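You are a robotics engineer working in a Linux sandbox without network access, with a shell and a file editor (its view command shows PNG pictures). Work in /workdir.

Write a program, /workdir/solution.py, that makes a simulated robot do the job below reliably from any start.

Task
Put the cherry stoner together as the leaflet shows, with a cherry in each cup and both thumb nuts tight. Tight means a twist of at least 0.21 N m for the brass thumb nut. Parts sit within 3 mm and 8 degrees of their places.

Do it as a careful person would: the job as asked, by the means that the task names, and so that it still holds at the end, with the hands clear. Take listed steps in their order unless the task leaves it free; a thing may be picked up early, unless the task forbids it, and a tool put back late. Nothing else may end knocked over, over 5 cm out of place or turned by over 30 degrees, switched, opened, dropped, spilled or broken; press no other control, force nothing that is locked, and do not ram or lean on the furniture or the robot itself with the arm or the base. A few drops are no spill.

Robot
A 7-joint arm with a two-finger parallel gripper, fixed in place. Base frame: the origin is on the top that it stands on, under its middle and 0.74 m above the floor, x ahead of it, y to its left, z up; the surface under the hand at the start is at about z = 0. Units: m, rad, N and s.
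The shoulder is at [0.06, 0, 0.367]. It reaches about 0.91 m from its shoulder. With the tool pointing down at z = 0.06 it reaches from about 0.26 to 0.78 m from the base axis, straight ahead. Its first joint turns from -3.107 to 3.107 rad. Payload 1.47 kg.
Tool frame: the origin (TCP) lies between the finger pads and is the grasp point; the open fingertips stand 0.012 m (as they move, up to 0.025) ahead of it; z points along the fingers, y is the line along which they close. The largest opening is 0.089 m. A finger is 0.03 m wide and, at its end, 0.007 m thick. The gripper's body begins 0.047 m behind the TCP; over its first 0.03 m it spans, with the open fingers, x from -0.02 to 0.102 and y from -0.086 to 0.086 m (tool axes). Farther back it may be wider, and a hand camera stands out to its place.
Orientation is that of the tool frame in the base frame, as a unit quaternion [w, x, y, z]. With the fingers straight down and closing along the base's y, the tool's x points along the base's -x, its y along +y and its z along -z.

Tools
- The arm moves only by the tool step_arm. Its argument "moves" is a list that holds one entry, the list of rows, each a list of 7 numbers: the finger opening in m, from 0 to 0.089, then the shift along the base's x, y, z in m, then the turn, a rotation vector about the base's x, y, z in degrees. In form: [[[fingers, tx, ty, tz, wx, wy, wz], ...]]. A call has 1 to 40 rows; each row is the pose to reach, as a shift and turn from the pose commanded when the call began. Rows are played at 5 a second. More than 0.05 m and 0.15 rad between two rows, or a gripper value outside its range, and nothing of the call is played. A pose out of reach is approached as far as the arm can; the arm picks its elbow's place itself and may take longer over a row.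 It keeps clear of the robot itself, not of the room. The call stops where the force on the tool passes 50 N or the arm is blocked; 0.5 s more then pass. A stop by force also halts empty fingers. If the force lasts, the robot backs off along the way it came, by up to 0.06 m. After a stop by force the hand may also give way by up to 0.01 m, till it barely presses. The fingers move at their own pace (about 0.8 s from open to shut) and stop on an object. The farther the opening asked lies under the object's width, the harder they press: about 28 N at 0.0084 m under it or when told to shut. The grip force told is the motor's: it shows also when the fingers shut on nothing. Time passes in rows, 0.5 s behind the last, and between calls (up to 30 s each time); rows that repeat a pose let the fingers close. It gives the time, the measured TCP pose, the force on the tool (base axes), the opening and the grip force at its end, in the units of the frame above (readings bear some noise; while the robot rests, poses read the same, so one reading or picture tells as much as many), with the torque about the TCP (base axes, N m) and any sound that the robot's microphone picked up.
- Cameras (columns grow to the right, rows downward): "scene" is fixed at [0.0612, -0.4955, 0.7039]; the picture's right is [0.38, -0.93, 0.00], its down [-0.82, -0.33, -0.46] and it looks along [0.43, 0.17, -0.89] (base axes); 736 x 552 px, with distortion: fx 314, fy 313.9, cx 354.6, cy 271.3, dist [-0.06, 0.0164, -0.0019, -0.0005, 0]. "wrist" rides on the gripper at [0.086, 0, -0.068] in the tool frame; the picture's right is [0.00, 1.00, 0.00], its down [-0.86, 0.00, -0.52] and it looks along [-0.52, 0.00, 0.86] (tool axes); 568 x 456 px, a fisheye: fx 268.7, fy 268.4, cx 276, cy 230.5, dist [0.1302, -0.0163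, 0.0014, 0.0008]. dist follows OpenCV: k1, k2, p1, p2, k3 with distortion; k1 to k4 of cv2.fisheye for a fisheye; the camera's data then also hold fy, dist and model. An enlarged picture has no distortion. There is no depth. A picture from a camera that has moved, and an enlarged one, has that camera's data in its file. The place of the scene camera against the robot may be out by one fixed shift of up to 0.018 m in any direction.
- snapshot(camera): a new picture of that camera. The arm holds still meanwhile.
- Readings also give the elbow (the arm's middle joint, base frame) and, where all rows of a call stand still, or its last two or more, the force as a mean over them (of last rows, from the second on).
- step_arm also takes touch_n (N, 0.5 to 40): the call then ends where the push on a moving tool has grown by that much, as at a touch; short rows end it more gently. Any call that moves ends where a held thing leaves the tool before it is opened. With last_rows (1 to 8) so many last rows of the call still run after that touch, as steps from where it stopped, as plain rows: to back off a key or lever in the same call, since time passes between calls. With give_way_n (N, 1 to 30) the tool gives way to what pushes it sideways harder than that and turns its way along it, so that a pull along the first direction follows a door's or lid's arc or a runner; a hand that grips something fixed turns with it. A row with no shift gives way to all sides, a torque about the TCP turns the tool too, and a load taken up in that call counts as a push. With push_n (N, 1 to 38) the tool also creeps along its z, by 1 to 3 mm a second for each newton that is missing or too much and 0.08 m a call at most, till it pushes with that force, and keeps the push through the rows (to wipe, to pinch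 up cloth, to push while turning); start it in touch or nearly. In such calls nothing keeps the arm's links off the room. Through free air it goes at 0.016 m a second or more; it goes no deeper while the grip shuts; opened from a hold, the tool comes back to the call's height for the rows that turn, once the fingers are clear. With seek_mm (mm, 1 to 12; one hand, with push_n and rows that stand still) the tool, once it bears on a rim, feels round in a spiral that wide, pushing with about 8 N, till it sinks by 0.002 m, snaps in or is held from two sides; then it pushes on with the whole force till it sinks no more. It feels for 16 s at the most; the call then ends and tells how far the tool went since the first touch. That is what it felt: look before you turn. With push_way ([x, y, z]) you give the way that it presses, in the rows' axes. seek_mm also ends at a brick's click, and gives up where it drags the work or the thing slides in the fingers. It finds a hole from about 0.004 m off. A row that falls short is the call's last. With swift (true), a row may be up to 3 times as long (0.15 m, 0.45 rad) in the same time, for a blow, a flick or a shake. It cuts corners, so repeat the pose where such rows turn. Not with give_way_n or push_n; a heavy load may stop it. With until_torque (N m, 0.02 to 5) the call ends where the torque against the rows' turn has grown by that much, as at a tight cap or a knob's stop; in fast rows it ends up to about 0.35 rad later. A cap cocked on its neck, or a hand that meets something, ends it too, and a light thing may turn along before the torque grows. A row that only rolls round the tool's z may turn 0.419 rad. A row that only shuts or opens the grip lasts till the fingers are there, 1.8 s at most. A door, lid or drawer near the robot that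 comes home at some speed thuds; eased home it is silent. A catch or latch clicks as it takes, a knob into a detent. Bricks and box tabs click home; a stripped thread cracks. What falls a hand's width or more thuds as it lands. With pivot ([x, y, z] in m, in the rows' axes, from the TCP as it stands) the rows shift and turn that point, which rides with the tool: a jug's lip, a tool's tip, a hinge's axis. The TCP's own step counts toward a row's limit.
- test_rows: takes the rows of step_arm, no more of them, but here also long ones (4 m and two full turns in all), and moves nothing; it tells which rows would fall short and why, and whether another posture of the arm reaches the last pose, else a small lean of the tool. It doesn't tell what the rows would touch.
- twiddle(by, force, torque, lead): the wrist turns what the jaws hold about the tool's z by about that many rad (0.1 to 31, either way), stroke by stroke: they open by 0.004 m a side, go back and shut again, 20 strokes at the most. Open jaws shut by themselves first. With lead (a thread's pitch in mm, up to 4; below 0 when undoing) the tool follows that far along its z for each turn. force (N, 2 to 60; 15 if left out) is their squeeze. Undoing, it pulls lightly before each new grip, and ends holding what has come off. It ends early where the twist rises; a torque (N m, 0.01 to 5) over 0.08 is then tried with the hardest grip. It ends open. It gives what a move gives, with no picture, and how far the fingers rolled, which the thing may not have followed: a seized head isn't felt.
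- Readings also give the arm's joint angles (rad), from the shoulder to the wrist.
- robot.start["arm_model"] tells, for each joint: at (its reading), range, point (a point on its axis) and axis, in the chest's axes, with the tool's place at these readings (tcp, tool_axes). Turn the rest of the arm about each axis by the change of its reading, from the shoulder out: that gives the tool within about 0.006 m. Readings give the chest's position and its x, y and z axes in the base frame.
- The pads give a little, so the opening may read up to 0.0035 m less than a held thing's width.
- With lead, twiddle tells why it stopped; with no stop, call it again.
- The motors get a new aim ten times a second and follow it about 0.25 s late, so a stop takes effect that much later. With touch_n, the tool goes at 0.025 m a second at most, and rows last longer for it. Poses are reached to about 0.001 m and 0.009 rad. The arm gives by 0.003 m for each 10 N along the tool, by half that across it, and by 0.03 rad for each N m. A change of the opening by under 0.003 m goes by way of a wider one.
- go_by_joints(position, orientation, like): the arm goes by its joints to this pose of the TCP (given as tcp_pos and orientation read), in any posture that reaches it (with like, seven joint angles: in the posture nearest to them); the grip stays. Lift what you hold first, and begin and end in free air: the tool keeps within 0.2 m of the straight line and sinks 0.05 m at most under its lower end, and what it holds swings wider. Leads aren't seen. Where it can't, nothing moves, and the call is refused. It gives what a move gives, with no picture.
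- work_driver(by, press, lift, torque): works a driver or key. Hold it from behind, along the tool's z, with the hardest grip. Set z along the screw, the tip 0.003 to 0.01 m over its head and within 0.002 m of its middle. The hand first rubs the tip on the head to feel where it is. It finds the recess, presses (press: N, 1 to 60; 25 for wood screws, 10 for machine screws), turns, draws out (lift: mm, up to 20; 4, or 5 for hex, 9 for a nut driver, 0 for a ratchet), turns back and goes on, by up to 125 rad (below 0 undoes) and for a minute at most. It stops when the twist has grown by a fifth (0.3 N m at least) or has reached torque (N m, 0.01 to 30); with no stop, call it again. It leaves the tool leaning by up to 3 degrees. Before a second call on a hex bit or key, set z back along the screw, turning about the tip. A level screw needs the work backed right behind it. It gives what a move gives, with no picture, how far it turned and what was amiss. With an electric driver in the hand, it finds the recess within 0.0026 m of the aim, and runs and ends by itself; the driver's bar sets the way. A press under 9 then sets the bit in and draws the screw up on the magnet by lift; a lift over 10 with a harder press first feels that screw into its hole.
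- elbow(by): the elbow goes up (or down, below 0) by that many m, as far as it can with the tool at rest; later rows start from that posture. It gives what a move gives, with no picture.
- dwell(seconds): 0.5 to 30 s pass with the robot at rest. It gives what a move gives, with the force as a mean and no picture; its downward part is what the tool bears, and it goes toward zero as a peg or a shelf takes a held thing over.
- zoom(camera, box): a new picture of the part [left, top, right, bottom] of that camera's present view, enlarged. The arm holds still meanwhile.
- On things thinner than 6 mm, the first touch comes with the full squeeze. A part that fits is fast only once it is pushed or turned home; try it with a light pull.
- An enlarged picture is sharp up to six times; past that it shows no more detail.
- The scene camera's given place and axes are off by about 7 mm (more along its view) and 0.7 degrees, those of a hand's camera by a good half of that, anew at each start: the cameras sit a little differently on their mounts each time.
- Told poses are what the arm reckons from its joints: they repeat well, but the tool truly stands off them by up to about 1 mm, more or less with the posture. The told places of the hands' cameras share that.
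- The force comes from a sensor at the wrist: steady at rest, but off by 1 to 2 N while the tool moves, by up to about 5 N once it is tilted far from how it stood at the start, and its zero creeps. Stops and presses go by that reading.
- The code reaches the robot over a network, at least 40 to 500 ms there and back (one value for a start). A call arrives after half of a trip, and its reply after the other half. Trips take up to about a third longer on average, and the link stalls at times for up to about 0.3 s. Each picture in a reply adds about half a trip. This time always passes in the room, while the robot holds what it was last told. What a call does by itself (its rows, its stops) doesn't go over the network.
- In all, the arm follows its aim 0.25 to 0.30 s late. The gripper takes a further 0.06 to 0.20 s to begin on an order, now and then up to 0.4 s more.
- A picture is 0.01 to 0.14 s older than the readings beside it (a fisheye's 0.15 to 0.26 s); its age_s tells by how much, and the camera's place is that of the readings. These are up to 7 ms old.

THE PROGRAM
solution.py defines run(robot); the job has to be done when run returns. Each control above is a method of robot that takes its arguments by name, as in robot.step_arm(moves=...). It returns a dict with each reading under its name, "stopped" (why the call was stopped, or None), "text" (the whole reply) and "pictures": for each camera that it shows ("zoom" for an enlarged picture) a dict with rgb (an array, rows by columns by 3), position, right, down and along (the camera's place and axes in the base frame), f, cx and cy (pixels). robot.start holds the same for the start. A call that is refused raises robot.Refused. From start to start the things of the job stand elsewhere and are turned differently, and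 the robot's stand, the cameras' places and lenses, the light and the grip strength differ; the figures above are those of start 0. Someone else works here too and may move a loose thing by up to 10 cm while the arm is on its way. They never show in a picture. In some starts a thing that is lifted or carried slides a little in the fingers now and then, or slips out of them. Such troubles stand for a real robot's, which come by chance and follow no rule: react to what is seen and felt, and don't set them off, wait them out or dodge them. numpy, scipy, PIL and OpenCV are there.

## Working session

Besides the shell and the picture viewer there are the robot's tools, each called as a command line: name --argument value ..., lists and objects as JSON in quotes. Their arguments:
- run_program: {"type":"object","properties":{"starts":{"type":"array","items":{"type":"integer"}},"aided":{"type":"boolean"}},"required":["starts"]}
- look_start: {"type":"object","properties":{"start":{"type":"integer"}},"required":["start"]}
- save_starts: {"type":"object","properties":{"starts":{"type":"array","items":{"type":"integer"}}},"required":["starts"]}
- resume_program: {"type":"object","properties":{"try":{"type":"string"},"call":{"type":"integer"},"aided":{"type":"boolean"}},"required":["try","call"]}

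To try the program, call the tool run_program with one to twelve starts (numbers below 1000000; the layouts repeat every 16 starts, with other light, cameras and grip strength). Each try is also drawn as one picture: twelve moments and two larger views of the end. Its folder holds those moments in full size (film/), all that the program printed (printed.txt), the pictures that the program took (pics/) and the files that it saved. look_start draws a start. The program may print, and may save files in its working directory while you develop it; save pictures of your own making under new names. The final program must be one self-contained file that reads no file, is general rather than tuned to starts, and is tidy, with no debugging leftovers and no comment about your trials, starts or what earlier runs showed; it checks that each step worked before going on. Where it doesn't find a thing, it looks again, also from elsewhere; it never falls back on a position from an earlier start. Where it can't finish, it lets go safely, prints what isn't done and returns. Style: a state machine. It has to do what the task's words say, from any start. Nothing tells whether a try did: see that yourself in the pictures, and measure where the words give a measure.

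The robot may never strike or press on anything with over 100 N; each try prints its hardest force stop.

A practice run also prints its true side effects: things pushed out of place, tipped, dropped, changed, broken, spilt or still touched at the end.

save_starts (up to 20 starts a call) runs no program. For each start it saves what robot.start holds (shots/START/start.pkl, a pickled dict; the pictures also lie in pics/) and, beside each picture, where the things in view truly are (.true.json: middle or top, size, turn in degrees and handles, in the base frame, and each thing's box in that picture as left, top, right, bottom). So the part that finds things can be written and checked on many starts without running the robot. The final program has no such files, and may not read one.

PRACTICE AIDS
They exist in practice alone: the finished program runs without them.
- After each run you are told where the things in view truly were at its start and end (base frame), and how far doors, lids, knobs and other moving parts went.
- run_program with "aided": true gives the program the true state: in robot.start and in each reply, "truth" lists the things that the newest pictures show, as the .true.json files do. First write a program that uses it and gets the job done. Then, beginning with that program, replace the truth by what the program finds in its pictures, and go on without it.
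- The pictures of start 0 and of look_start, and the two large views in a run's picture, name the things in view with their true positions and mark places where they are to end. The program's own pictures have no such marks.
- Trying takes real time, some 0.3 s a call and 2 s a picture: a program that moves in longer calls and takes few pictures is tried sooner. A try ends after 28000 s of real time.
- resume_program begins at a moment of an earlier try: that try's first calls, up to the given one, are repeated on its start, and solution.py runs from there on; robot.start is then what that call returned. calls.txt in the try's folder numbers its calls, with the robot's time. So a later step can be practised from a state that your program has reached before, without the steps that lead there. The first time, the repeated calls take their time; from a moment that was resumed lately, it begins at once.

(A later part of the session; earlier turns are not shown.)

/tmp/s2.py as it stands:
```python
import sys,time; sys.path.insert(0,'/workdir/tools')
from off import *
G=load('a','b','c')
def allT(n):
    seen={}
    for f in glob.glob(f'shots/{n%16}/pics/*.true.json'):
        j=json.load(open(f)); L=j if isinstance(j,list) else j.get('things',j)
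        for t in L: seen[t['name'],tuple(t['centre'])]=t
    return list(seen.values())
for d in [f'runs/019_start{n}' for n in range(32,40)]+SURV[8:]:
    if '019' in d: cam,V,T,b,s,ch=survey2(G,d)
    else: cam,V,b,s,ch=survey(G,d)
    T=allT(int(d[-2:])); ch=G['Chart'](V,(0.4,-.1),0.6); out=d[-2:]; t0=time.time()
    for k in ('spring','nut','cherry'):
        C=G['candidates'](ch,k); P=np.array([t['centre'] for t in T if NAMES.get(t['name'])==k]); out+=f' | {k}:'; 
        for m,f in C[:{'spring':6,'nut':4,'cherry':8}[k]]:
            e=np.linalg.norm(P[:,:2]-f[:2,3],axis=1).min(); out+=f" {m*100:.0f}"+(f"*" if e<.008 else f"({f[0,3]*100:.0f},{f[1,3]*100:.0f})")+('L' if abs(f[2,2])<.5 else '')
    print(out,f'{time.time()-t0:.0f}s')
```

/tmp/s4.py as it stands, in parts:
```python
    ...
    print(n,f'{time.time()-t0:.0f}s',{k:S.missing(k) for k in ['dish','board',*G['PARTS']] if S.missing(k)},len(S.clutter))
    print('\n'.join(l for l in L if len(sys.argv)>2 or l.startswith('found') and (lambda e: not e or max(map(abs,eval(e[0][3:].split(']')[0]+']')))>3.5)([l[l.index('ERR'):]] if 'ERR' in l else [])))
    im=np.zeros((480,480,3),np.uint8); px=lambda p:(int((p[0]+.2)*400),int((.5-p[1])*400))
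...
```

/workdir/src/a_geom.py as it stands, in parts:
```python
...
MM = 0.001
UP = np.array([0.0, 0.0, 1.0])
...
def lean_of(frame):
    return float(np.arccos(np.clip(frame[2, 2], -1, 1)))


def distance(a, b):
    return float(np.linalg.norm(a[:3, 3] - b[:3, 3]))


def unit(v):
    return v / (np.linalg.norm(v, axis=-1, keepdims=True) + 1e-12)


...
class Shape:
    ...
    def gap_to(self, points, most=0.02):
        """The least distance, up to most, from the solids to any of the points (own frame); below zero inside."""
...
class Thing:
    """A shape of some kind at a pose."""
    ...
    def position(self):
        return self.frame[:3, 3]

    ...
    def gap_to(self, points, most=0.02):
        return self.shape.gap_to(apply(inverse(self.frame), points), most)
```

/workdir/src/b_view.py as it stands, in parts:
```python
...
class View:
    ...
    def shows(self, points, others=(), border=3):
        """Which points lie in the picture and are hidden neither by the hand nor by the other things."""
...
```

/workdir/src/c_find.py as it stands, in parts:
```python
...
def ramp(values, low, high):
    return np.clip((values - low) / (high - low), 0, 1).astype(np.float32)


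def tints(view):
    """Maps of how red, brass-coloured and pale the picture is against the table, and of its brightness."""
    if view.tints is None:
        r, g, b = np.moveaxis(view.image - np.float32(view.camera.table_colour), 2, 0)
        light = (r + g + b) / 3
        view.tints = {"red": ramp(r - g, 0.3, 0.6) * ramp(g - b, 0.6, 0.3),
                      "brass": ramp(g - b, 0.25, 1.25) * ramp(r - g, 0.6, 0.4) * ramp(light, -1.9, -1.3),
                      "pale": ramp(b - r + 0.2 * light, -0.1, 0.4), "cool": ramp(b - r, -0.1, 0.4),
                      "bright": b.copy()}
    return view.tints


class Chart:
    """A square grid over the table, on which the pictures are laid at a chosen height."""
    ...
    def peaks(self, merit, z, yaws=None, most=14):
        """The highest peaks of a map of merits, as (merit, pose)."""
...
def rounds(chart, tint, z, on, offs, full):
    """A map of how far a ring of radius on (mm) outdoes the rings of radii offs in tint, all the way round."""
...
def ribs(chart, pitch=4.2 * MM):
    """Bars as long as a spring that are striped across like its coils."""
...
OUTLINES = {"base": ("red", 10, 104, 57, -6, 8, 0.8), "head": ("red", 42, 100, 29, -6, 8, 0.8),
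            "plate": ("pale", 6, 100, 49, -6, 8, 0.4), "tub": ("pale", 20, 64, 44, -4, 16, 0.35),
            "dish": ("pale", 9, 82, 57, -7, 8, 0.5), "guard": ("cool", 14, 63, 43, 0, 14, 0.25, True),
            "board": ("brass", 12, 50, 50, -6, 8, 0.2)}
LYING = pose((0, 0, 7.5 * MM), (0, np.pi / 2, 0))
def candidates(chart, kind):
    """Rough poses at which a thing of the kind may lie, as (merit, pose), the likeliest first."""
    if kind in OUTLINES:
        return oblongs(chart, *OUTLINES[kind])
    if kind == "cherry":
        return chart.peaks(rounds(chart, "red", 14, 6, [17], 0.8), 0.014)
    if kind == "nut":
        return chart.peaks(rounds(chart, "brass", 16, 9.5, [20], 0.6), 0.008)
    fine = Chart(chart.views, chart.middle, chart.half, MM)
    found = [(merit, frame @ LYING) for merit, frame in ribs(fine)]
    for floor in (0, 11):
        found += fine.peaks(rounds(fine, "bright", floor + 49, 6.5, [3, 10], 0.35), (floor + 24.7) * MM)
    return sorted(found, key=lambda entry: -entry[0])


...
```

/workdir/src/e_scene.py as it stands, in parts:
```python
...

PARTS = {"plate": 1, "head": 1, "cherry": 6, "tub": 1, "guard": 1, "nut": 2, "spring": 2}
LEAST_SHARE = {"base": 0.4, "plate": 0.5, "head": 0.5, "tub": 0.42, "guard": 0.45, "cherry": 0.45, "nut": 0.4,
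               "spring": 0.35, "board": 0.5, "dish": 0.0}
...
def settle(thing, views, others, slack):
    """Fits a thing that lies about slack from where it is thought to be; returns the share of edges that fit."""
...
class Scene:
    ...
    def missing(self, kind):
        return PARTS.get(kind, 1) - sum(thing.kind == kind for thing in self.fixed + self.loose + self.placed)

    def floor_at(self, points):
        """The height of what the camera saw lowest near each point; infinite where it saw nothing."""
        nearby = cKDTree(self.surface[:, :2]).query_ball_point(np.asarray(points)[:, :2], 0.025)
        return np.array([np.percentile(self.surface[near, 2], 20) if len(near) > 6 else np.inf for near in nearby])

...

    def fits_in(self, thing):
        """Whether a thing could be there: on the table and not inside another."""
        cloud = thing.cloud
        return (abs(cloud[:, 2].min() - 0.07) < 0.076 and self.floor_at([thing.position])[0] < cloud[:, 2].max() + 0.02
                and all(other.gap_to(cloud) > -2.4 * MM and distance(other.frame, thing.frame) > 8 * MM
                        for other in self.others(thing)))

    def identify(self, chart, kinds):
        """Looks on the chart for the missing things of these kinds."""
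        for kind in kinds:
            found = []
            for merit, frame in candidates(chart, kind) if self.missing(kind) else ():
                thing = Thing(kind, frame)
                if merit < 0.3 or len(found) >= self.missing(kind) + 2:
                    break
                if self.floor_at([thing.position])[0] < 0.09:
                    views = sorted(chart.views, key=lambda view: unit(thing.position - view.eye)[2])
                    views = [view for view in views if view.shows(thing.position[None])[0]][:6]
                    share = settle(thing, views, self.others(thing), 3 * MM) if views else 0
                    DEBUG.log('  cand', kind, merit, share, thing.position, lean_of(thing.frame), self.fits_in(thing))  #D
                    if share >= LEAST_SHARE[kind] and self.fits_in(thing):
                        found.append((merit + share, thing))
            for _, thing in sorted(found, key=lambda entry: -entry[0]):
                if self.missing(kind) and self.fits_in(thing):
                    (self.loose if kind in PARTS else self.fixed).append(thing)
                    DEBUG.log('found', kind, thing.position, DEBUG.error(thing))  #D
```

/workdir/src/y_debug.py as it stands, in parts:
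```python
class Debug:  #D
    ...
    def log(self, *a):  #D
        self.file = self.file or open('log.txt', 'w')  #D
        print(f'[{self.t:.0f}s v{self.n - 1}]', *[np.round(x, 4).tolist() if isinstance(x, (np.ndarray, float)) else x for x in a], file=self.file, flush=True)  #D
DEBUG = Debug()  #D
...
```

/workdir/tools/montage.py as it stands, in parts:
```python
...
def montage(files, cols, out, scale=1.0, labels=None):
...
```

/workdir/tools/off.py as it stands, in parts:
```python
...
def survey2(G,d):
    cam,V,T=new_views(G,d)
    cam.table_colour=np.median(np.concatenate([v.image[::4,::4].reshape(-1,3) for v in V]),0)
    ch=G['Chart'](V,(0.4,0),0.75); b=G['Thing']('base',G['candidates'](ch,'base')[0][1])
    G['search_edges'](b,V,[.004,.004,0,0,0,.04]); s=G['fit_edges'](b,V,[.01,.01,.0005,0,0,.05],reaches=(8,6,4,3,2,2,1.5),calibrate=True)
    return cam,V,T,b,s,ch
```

View /workdir/viz/a.png

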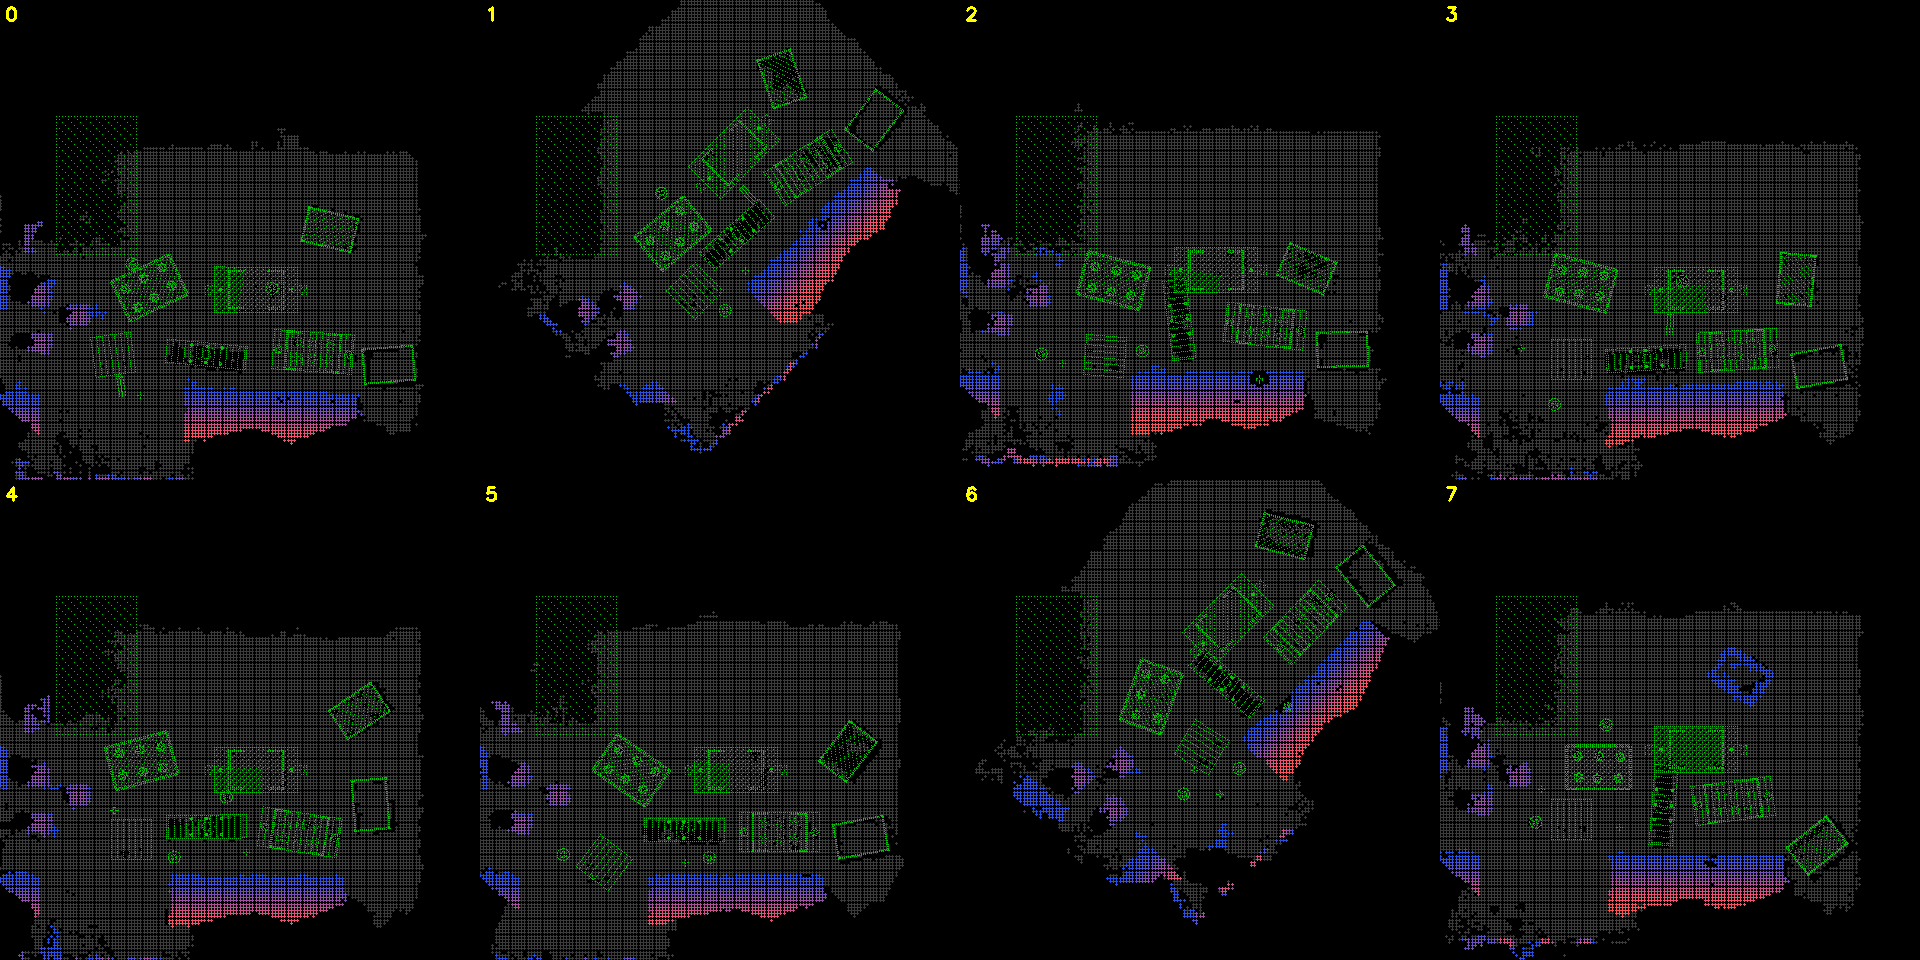

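```bash
cd /workdir; python /tmp/s4.py "(34,38,39)" v | grep -v found | cut -c1-110
```

```text
34 25s {} 3776
  cand dish 0.997 1.0 [0.184, -0.202, 0.0] 0.0 True
  cand dish 0.702 1.0 [0.224, -0.212, 0.0] 0.0 True
  cand dish 0.563 1.0 [0.144, -0.194, 0.0] 0.0 True
  cand board 0.723 0.45 [-0.158, -0.177, -0.0] 0.037 True
  cand board 0.591 0.895 [0.163, -0.39, -0.001] 0.012 True
  cand board 0.571 0.341 [-0.029, -0.347, -0.002] 0.019 True
  cand board 0.5 0.457 [-0.052, -0.615, -0.001] 0.012 True
  cand board 0.494 0.31 [-0.122, -0.3, 0.001] 0.006 False
  cand board 0.476 0.403 [-0.169, -0.167, 0.001] 0.047 True
  cand board 0.476 0.366 [0.206, -0.378, 0.003] 0.026 True
  cand board 0.47 0.324 [0.249, -0.427, 0.0] 0.019 True
  cand board 0.462 0.597 [-0.052, -0.585, 0.0] 0.035 True
  cand board 0.46 0.434 [-0.159, -0.142, -0.002] 0.025 False
  cand board 0.422 0.622 [0.164, -0.371, -0.001] 0.011 True
  cand plate 0.993 0.876 [0.563, -0.316, 0.001] 0.008 True
  cand plate 0.601 0.346 [0.211, -0.201, 0.001] 0.029 False
  cand plate 0.598 0.466 [0.594, -0.319, 0.0] 0.006 True
  cand plate 0.579 0.376 [0.561, -0.289, 0.0] 0.004 True
  cand plate 0.554 0.434 [0.733, -0.369, -0.003] 0.012 True
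  cand plate 0.546 0.281 [0.129, -0.191, -0.005] 0.007 True
  cand plate 0.53 0.357 [0.793, -0.377, -0.001] 0.021 True
  cand plate 0.524 0.356 [0.558, -0.361, 0.002] 0.019 True
  cand plate 0.483 0.249 [0.186, -0.253, 0.0] 0.025 False
  cand plate 0.479 0.31 [0.567, -0.277, 0.002] 0.014 False
  cand plate 0.465 0.223 [0.199, -0.298, -0.003] 0.01 False
  cand plate 0.463 0.209 [0.612, -0.348, -0.001] 0.019 True
  cand plate 0.462 0.369 [0.489, -0.308, 0.001] 0.006 True
  cand plate 0.458 0.235 [0.157, -0.224, -0.002] 0.015 False
  cand head 0.725 0.953 [0.348, -0.299, -0.001] 0.004 True
  cand head 0.4 0.543 [0.355, -0.356, 0.002] 0.007 True
  cand head 0.346 0.634 [0.346, -0.283, -0.001] 0.006 True
  cand cherry 0.972 0.708 [0.228, -0.239, 0.012] 0.0 True
  cand cherry 0.967 0.656 [0.242, -0.187, 0.015] 0.0 True
  cand cherry 0.965 0.693 [0.129, -0.22, 0.013] 0.0 True
  cand cherry 0.956 0.667 [0.178, -0.23, 0.014] 0.0 True
  cand cherry 0.879 0.766 [0.138, -0.167, 0.015] 0.0 True
  cand cherry 0.868 0.708 [0.191, -0.176, 0.014] 0.0 True
  cand cherry 0.524 0.574 [0.366, -0.449, 0.03] 0.0 True
  cand cherry 0.498 0.613 [0.32, -0.45, 0.028] 0.0 True
  cand tub 0.997 0.882 [0.667, -0.172, -0.0] 0.007 True
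  cand tub 0.989 0.844 [0.755, -0.373, -0.006] 0.014 False
  cand tub 0.934 0.319 [0.191, -0.196, 0.002] 0.008 False
  cand tub 0.929 0.304 [0.17, -0.189, -0.006] 0.01 False
  cand tub 0.87 0.25 [0.116, -0.214, -0.003] 0.016 False
  cand tub 0.84 0.276 [0.194, -0.226, -0.0] 0.027 False
  cand tub 0.824 0.267 [0.234, -0.202, -0.004] 0.025 False
  cand tub 0.79 0.298 [0.632, -0.324, -0.005] 0.013 False
  cand tub 0.758 0.359 [0.529, -0.303, 0.001] 0.01 False
  cand tub 0.73 0.338 [0.593, -0.317, -0.0] 0.01 False
  cand tub 0.728 0.293 [0.151, -0.182, -0.004] 0.024 True
  cand tub 0.726 0.369 [0.175, -0.209, -0.002] 0.022 False
  cand tub 0.708 0.267 [0.22, -0.227, -0.001] 0.013 False
  cand guard 0.993 0.976 [0.756, -0.373, -0.0] 0.005 True
  cand guard 0.396 0.438 [0.756, -0.4, 0.0] 0.006 True
  cand guard 0.382 0.333 [0.755, -0.341, -0.0] 0.024 True
  cand guard 0.375 0.382 [0.208, -0.205, -0.0] 0.003 False
  cand guard 0.348 0.274 [0.776, -0.389, -0.002] 0.012 True
  cand guard 0.347 0.546 [0.716, -0.374, 0.0] 0.01 False
  cand guard 0.347 0.494 [0.799, -0.372, -0.0] 0.002 True
  cand guard 0.346 0.397 [0.775, -0.353, -0.0] 0.013 True
  cand guard 0.343 0.246 [0.237, -0.219, -0.001] 0.013 False
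  cand guard 0.341 0.488 [0.736, -0.394, 0.001] 0.01 True
  cand nut 0.997 0.859 [0.256, -0.378, 0.007] 0.044 True
  cand nut 0.968 0.889 [0.003, -0.385, 0.007] 0.091 True
  cand nut 0.613 0.551 [-0.198, -0.216, 0.009] 0.591 True
  cand nut 0.557 0.587 [-0.198, -0.138, 0.012] 0.366 True
  cand spring 0.98 0.811 [0.056, -0.409, 0.02] 0.006 True
  cand spring 0.937 0.876 [0.121, -0.374, 0.031] 0.021 False
  cand spring 0.723 0.74 [0.548, -0.449, 0.033] 0.099 True
  cand spring 0.714 0.47 [0.648, -0.325, 0.01] 0.019 False
  cand spring 0.663 0.605 [0.476, -0.306, 0.011] 0.033 False
  cand spring 0.635 0.359 [0.483, -0.297, 0.05] 0.081 True
  cand spring 0.629 0.462 [0.566, -0.294, 0.015] 1.503 False
  cand spring 0.613 0.375 [0.649, -0.325, 0.028] 0.043 False
  cand spring 0.606 0.595 [0.526, -0.445, 0.026] 0.104 True
38 24s {} 3203
  cand dish 0.996 1.0 [0.278, -0.042, 0.0] 0.0 True
  cand dish 0.573 1.0 [0.266, -0.082, 0.0] 0.0 True
  cand dish 0.562 1.0 [0.318, -0.05, 0.0] 0.0 True
  cand board 1.0 0.458 [0.001, -0.33, -0.0] 0.009 True
  cand board 0.962 0.611 [0.002, -0.341, 0.002] 0.021 True
  cand board 0.904 0.91 [0.404, -0.168, -0.001] 0.012 True
  cand board 0.65 0.391 [-0.005, -0.307, -0.0] 0.005 True
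  cand board 0.594 0.301 [0.452, -0.211, 0.0] 0.016 True
  cand board 0.557 0.32 [-0.045, -0.309, -0.0] 0.009 False
  cand board 0.557 0.427 [0.017, -0.313, 0.002] 0.002 True
  cand board 0.525 0.426 [-0.037, -0.3, -0.004] 0.02 False
  cand plate 0.994 0.734 [0.663, 0.144, 0.002] 0.007 True
  cand plate 0.645 0.311 [0.71, 0.192, -0.001] 0.002 True
  cand plate 0.523 0.273 [0.646, 0.354, 0.004] 0.007 True
  cand plate 0.504 0.288 [0.586, 0.369, 0.005] 0.022 True
  cand plate 0.5 0.42 [0.695, 0.112, 0.001] 0.002 True
  cand plate 0.488 0.263 [0.305, -0.026, -0.002] 0.016 False
  cand plate 0.478 0.251 [0.664, 0.215, -0.001] 0.012 True
  cand plate 0.477 0.247 [0.635, 0.17, 0.002] 0.009 True
  cand plate 0.464 0.185 [0.669, 0.347, 0.005] 0.008 True
  cand plate 0.459 0.259 [0.27, -0.051, -0.001] 0.008 False
  cand plate 0.451 0.197 [0.318, -0.03, -0.003] 0.005 True
  cand head 0.827 0.936 [0.467, -0.008, -0.0] 0.015 True
  cand head 0.411 0.534 [0.508, -0.044, 0.0] 0.011 True
  cand head 0.366 0.54 [0.455, 0.003, -0.001] 0.012 False
  cand head 0.345 0.516 [0.479, -0.019, 0.001] 0.013 True
  cand cherry 0.99 0.505 [0.266, 0.015, 0.014] 0.0 True
  cand cherry 0.974 0.479 [0.252, -0.036, 0.011] 0.0 True
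  cand cherry 0.952 0.526 [0.313, 0.002, 0.014] 0.0 True
  cand cherry 0.945 0.557 [0.294, -0.095, 0.016] 0.0 True
  cand cherry 0.929 0.568 [0.24, -0.087, 0.015] 0.0 True
  cand cherry 0.869 0.446 [0.304, -0.049, 0.013] 0.0 True
  cand cherry 0.574 0.509 [0.62, -0.067, 0.017] 0.0 True
  cand cherry 0.56 0.508 [0.586, -0.099, 0.03] 0.0 True
  cand cherry 0.435 0.56 [0.729, 0.052, 0.021] 0.0 True
  cand tub 1.0 0.793 [0.611, 0.36, -0.001] 0.001 True
  cand tub 0.962 0.479 [0.811, 0.257, -0.003] 0.005 True
  cand tub 0.927 0.258 [0.268, -0.023, -0.0] 0.038 False
  cand tub 0.902 0.232 [0.3, -0.061, -0.001] 0.015 False
  cand tub 0.887 0.213 [0.306, -0.032, 0.0] 0.014 False
  cand tub 0.882 0.288 [0.263, -0.05, -0.004] 0.011 False
  cand tub 0.78 0.238 [0.268, -0.004, -0.004] 0.015 True
  cand tub 0.773 0.251 [0.263, -0.075, -0.002] 0.015 False
  cand tub 0.758 0.25 [0.285, -0.085, -0.004] 0.021 False
  cand tub 0.73 0.251 [0.258, -0.119, -0.003] 0.038 True
  cand tub 0.719 0.352 [0.722, 0.202, -0.004] 0.022 False
  cand guard 0.959 0.925 [0.813, 0.259, -0.001] 0.007 True
  cand guard 0.38 0.527 [0.826, 0.244, -0.001] 0.011 True
  cand guard 0.356 0.184 [0.277, -0.116, -0.001] 0.011 False
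  cand guard 0.346 0.475 [0.791, 0.289, -0.002] 0.005 True
  cand nut 0.991 0.777 [0.359, -0.286, 0.009] 0.112 True
  cand nut 0.987 0.809 [0.498, -0.222, 0.008] 0.115 True
  cand nut 0.597 0.567 [0.049, -0.326, 0.015] 0.758 True
  cand nut 0.514 0.463 [-0.006, -0.274, 0.014] 0.929 True
  cand spring 0.992 0.862 [0.386, -0.225, 0.027] 0.008 True
  cand spring 0.922 0.759 [0.45, -0.285, 0.025] 0.053 True
  cand spring 0.661 0.572 [0.741, 0.057, 0.033] 0.038 True
  cand spring 0.649 0.517 [0.722, 0.207, 0.009] 0.066 False
  cand spring 0.577 0.506 [0.728, 0.049, 0.032] 0.018 True
39 24s {'guard': 1} 3639
  cand dish 0.841 1.0 [0.196, -0.218, 0.0] 0.0 True
  cand dish 0.66 1.0 [0.242, -0.22, 0.0] 0.0 True
  cand dish 0.57 1.0 [0.516, -0.294, 0.0] 0.0 True
  cand board 0.849 0.943 [0.128, -0.349, -0.0] 0.013 True
  cand board 0.523 0.252 [0.761, -0.573, 0.001] 0.02 True
  cand board 0.51 0.252 [-0.123, -0.309, 0.003] 0.01 False
  cand board 0.501 0.319 [0.042, -0.309, 0.0] 0.01 True
  cand board 0.481 0.282 [0.173, -0.106, -0.003] 0.021 False
  cand board 0.479 0.372 [-0.174, -0.168, 0.001] 0.022 True
  cand board 0.454 0.25 [0.089, -0.368, 0.001] 0.037 True
  cand board 0.449 0.255 [0.084, -0.332, 0.001] 0.03 True
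  cand board 0.446 0.32 [-0.052, -0.605, -0.0] 0.011 True
  cand board 0.445 0.294 [-0.118, -0.335, 0.0] 0.015 True
  cand board 0.438 0.31 [-0.108, -0.287, 0.001] 0.011 True
  cand board 0.434 0.423 [-0.158, -0.139, 0.003] 0.018 False
  cand board 0.42 0.552 [-0.052, -0.585, -0.001] 0.007 True
  cand plate 0.991 0.782 [0.533, -0.302, 0.003] 0.002 True
  cand plate 0.644 0.288 [0.213, -0.191, -0.006] 0.003 False
  cand plate 0.584 0.354 [0.776, -0.399, -0.0] 0.029 True
  cand plate 0.573 0.291 [0.143, -0.191, -0.004] 0.01 False
  cand plate 0.558 0.415 [0.534, -0.275, 0.001] 0.01 False
  cand plate 0.542 0.315 [0.723, -0.438, 0.003] 0.022 True
  cand plate 0.521 0.269 [0.282, -0.174, -0.002] 0.022 False
  cand plate 0.489 0.348 [0.591, -0.346, 0.003] 0.023 True
  cand plate 0.474 0.331 [0.181, -0.231, 0.001] 0.014 False
  cand plate 0.471 0.172 [0.238, -0.18, -0.005] 0.002 True
  cand plate 0.47 0.237 [0.194, -0.203, 0.001] 0.027 False
  cand plate 0.463 0.304 [0.127, -0.215, -0.002] 0.027 False
  cand plate 0.462 0.254 [0.291, -0.177, -0.001] 0.018 False
  cand head 0.508 0.861 [0.359, -0.312, -0.0] 0.01 True
  cand head 0.411 0.5 [0.355, -0.368, -0.0] 0.008 True
  cand head 0.406 0.387 [0.368, -0.198, 0.001] 0.028 False
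  cand head 0.366 0.515 [0.36, -0.296, 0.0] 0.011 True
  cand cherry 0.933 0.598 [0.251, -0.194, 0.016] 0.0 True
  cand cherry 0.932 0.557 [0.246, -0.246, 0.016] 0.0 True
  cand cherry 0.925 0.582 [0.146, -0.243, 0.017] 0.0 True
  cand cherry 0.885 0.526 [0.198, -0.191, 0.014] 0.0 True
  cand cherry 0.877 0.542 [0.194, -0.246, 0.016] 0.0 True
  cand cherry 0.858 0.5 [0.145, -0.19, 0.016] 0.0 True
  cand cherry 0.565 0.392 [0.362, -0.457, 0.03] 0.0 True
  cand cherry 0.486 0.435 [0.31, -0.458, 0.018] 0.0 True
  cand cherry 0.444 0.607 [0.524, -0.449, 0.022] 0.0 True
  cand cherry 0.408 0.378 [0.533, -0.219, 0.01] 0.0 False
  cand cherry 0.406 0.379 [0.534, -0.129, 0.009] 0.0 False
  cand cherry 0.402 0.397 [0.35, -0.129, 0.008] 0.0 False
  cand tub 0.998 0.728 [0.743, -0.414, -0.004] 0.024 True
  cand tub 0.907 0.313 [0.187, -0.203, -0.007] 0.022 False
  cand tub 0.845 0.187 [0.113, -0.195, -0.001] 0.014 True
  cand tub 0.827 0.187 [0.133, -0.203, -0.003] 0.007 False
  cand tub 0.813 0.258 [0.209, -0.24, -0.0] 0.012 False
  cand tub 0.78 0.287 [0.163, -0.201, 0.001] 0.009 False
  cand tub 0.773 0.309 [0.214, -0.205, -0.002] 0.014 False
  cand tub 0.772 0.318 [0.483, -0.3, 0.002] 0.023 False
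  cand tub 0.771 0.303 [0.185, -0.221, -0.001] 0.018 False
  cand tub 0.768 0.222 [0.273, -0.226, 0.0] 0.006 False
  cand tub 0.71 0.235 [0.149, -0.222, -0.004] 0.014 False
  cand tub 0.705 0.259 [0.113, -0.204, -0.0] 0.014 True
  cand tub 0.698 0.415 [0.499, -0.307, -0.004] 0.011 False
  cand tub 0.684 0.292 [0.226, -0.211, -0.001] 0.026 False
  cand guard 0.987 0.0 [0.744, -0.415, 0.0] 0.021 False
  cand guard 0.387 0.176 [0.698, -0.453, -0.002] 0.008 True
  cand guard 0.369 0.207 [0.778, -0.392, -0.003] 0.035 True
  cand guard 0.363 0.337 [0.233, -0.222, -0.002] 0.009 False
  cand guard 0.349 0.161 [0.741, -0.443, 0.001] 0.008 True
  cand guard 0.348 0.129 [0.716, -0.413, -0.001] 0.023 True
  cand guard 0.339 0.136 [0.747, -0.387, -0.001] 0.008 True
  cand guard 0.328 0.234 [0.732, -0.399, -0.001] 0.017 True
  cand guard 0.316 0.169 [0.773, -0.42, 0.001] 0.029 True
  cand guard 0.31 0.174 [0.757, -0.43, -0.004] 0.02 True
  cand nut 0.94 0.784 [0.039, -0.355, 0.009] 0.169 True
  cand nut 0.896 0.773 [0.214, -0.112, 0.007] 0.216 True
  cand nut 0.563 0.513 [-0.195, -0.141, 0.01] 0.744 True
  cand nut 0.463 0.591 [-0.197, -0.21, 0.001] 0.273 False
  cand nut 0.339 0.564 [-0.111, -0.3, 0.013] 0.502 False
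  cand spring 0.994 0.901 [0.053, -0.275, 0.028] 0.005 True
  cand spring 0.965 0.783 [0.249, -0.369, 0.024] 0.027 True
  cand spring 0.805 0.902 [0.053, -0.275, 0.028] 0.005 True
  cand spring 0.737 0.672 [0.621, -0.291, 0.005] 0.017 False
  cand spring 0.662 0.71 [0.545, -0.459, 0.035] 0.107 True
```

```bash
cd /workdir; cat > /tmp/s5.py <<'E'
exec(open('/tmp/s2.py').read().split('for d in')[0])
cam,V,T,b,s,ch=survey2(G,'runs/019_start39'); c=np.array([[.551,.007,.02]]); ims=[]
for v in V[::2]:
    if v.shows(c)[0]: ims+=[v.rgb[...,::-1].copy(),cv2.cvtColor(np.uint8(G['tints'](v)['pale']*255),8)]
montage(ims[:6],6,'viz/a.png',.5)
E
python /tmp/s5.py
```

```text
(no output)
```

View /workdir/viz/a.png

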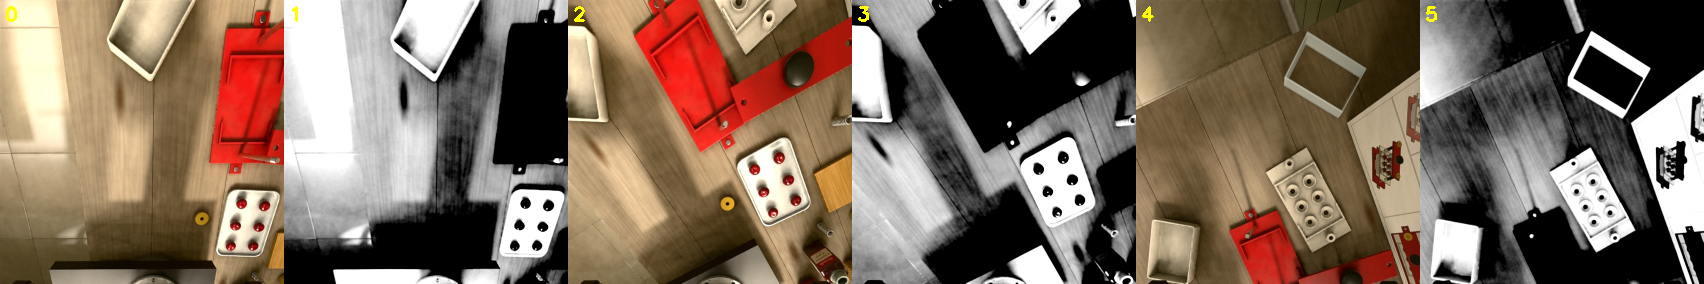

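```bash
cd /workdir; python - <<'E'
s=open('src/c_find.py').read()
s=s.replace('ramp(b - r + 0.2 * light, -0.1, 0.4)','ramp(b - r + 0.2 * light, -0.15, 0.85)').replace('-6, 8, 0.4), "tub": ("pale", 20, 64, 44, -4, 16, 0.35)','-6, 8, 0.2), "tub": ("pale", 20, 64, 44, -4, 16, 0.18)').replace('-7, 8, 0.5)','-7, 8, 0.25)').replace('most=14','most=30')
s=s.replace('''        return chart.peaks(rounds(chart, "red", 14, 6, [17], 0.8), 0.014)
    if kind == "nut":
        return chart.peaks(rounds(chart, "brass", 16, 9.5, [20], 0.6), 0.008)
    fine = Chart(chart.views, chart.middle, chart.half, MM)
    found = [(merit, frame @ LYING) for merit, frame in ribs(fine)]
    for floor in (0, 11):
        found += fine.peaks(rounds(fine, "bright", floor + 49, 6.5, [3, 10], 0.35), (floor + 24.7) * MM)
''','''        found = [peak for z in (14, 63) for peak in chart.peaks(rounds(chart, "red", z, 6, [17], 0.8), z * MM)]
    elif kind == "nut":
        found = [peak for z in (8, 66, 135) for peak in chart.peaks(rounds(chart, "brass", z + 8, 9.5, [20], 0.6), z * MM)]
    else:
        fine = Chart(chart.views, chart.middle, chart.half, MM)
        found = [(merit, frame @ LYING) for merit, frame in ribs(fine)]
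        for z in (25, 36):
            found += fine.peaks(rounds(fine, "bright", z + 24, 6.5, [3, 10], 0.35), z * MM)
''')
open('src/c_find.py','w').write(s)
s=open('src/e_scene.py').read()
s=s.replace('"cherry": 6, "tub": 1, "guard": 1,','"guard": 1, "cherry": 6, "tub": 1,')
s=s.replace('"cherry": 0.45, "nut": 0.4','"cherry": 0.3, "nut": 0.35')
a=s.index('    def fits_in'); 
s=s[:a]+'''    def fits_in(self, thing):
        """Whether a thing could be there: resting on the table or on another thing, and inside none."""
        cloud, others = thing.cloud, self.others(thing)
        gap = min([cloud[:, 2].min() + 4 * MM] + [other.gap_to(cloud) for other in others if other.kind != "stand"])
        return -2.5 * MM < gap < 9 * MM and all(distance(other.frame, thing.frame) > 8 * MM for other in others)

    def is_open(self, thing):
        """Whether the thing's rough place is neither taken nor under the clutter."""
        heart = thing.position[None] + (thing.kind in OUTLINES) * 2 * MM * UP
        return (self.floor_at(heart)[0] < heart[0, 2] + 0.03
                and all(other.gap_to(heart) > 0 for other in self.others(thing)))

    def identify(self, chart, kinds):
        """Looks on the chart for the missing things of these kinds."""
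        for kind in kinds:
            found = []
            for merit, frame in candidates(chart, kind) if self.missing(kind) else ():
                thing = Thing(kind, frame)
                if merit < 0.33 or sum(score > merit + 0.75 for score, _ in found) >= self.missing(kind):
                    break
                views = [view for view in chart.views if view.shows(thing.position[None])[0]]
                if views and self.is_open(thing) and all(distance(frame, other.frame) > 0.015 for _, other in found):
                    views.sort(key=lambda view: unit(thing.position - view.eye)[2])
                    share = settle(thing, views[:6], self.others(thing), 3 * MM)
                    DEBUG.log('  cand', kind, merit, share, thing.position, lean_of(thing.frame), self.fits_in(thing))  #D
                    if share >= LEAST_SHARE[kind] and self.fits_in(thing):
                        found.append((merit + share, thing))
            for _, thing in sorted(found, key=lambda entry: -entry[0]):
                if self.missing(kind) and self.fits_in(thing):
                    (self.loose if kind in PARTS else self.fixed).append(thing)
                    DEBUG.log('found', kind, thing.position, DEBUG.error(thing))  #D
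'''
open('src/e_scene.py','w').write(s)
E
sed -i "s/max(map(abs,eval(e\[0\]\[3:\].split('\]')\[0\]+'\]')))>3.5/max(map(abs,eval(e[0][3:].split(']')[0]+']')))>9/" /tmp/s4.py; python /tmp/s4.py "range(32,40)"; cat tools/exp2.py | head -40; grep -h "step_arm" runs/017_start5/calls.txt | head -3
```

```text
32 16s {} 3004
found head [0.301, -0.385, -0.001] ERR[-15.5, 2.2, -2.0] lean 0.3/0 yaw -0.5
found nut [-0.194, -0.19, 0.014] ERR[-323.7, -28.7, 5.6] lean 42.6/0
33 17s {} 3143
found head [0.43, -0.098, -0.001] ERR[-11.8, -10.8, -1.7] lean 0.3/0 yaw 0.4
34 21s {} 3782
found spring [0.526, -0.445, 0.027] ERR[403.6, -70.5, -10.3] lean 5.8/0
35 21s {} 3486
found head [0.291, -0.398, -0.001] ERR[-24.5, -2.3, -1.2] lean 0.2/0 yaw -0.4
found nut [-0.193, -0.194, 0.004] ERR[-279.4, 317.1, -4.2] lean 24.6/0
36 23s {} 3012
found head [0.299, -0.367, -0.001] ERR[-15.5, 0.1, -1.2] lean 0.5/0 yaw 0.4
37 22s {'head': 1} 3439

38 26s {} 3228
found head [0.508, -0.044, 0.0] ERR[42.5, -35.5, -0.0] lean 0.6/0 yaw 0.6
39 23s {'head': 1} 4044

def brief(tag,a):
    r=a.last; print(tag,'t',r['t'],np.round(a.p*1000,1),'F',r.get('force'),'T',r.get('torque'),'gap',r['finger_gap'],r['gripper_force'],r['stopped'],[l for l in r['text'].split('\n') if not l.split(':')[0] in('t','tcp_pos','orientation','force','torque','finger_gap','gripper_force','joint angles','elbow','chest position','chest axes','mean force')])
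def fine(a,p,R,**kw):
    a.move(p,R,**kw)
    for i in range(2):
        if np.linalg.norm(a.p-p)>0.0004: a.move(p,R)
def grip(a,g,n=1):
    a.g=g; return a.take(a.r.step_arm(moves=[[[g,0,0,0,0,0,0]]*n]))
def shot(a,box=(96,40,456,400)):
    a.take(a.r.dwell(seconds=0.5)); return a.r.zoom(camera='wrist',box=list(box))
Z=np.array([0,0,1.]); B=np.array([0.4384,-0.2249,0])
def pick(a,k,tag,p,R,g0,g1,high=0.22):
    p=np.array(p); jgo(a,k,[p[0],p[1],high],R); a.move(p+0.05*Z,R,g=g0); fine(a,p+0.03*Z,R); a.move(p,R,step=0.005,touch_n=4); brief(tag+' down',a)
    grip(a,g1,2); brief(tag+' shut',a); a.move(a.p+0.02*Z,R,step=0.01); a.move([p[0],p[1],high],R); shot(a); brief(tag+' lifted',a)
def place(a,k,tag,p,R,g1,above,high=0.22,touch=4):
    p=np.array(p); jgo(a,k,[p[0],p[1],high],R); fine(a,p+above*Z,R); shot(a); brief(tag+' above',a); a.move(p-0.003*Z,R,step=0.003,touch_n=touch); brief(tag+' in (want %.1f)'%(p[2]*1000),a); shot(a)
    grip(a,g1,2); a.move([a.p[0],a.p[1],high],R,step=0.02); shot(a); brief(tag+' left',a)
B=np.array([0.4400,-0.2243,0])
def tr(a,name,near=None):
    T=[t for c in('scene','wrist') for t in a.r.snapshot(camera=c)['truth'] if name in t['name']]
    if near is not None: T.sort(key=lambda t:np.linalg.norm(np.array(t['centre'])[:2]-near[:2]))
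    print(name,T[0]['centre'],T[0]['yaw'],T[0]['tilt']); return np.array(T[0]['centre']),np.radians(T[0]['yaw'])
def brief(tag,a):
    r=a.last; print(tag,'t',r['t'],np.round(a.p*1000,1),'F',r.get('mean force',r.get('force')),'T',r.get('torque'),'gap',r['finger_gap'],r['gripper_force'],(r['stopped'] or '')[:70],[l for l in r['text'].split('\n') if not l.split(':')[0][:7] in('t','tcp_pos','orienta','force','torque','finger_','gripper','joint a','elbow','chest p','chest a','mean fo','joints ','stopped')])
def seek(a,n=8,mm=3):
    a.take(a.r.step_arm(moves=[[[a.g,0,0,0,0,0,0]]*3],push_n=n,seek_mm=mm)); brief('seek',a)
def begin(robot):
    a=A(robot); k=Kin(pickle.load(open('/workdir/shots/5/start.pkl','rb')) if 'arm_model' not in robot.start else robot.start); a.take(robot.dwell(seconds=0.5)); return a,k
def go(a,k,p,R,el=True):
    a.move(p,R); q=a.last['joint angles']
    if el and abs(q[2])>0.1:
        t=a.last['t']; a.take(a.r.elbow(by=0.2)); print('elbow',q,a.last['joint angles'],round(a.last['t']-t,1),np.round((a.p-p)*1000,1))
jgo=go
2 6.4 s step_arm
3 7.5 s step_arm
4 8.5 s step_arm
```

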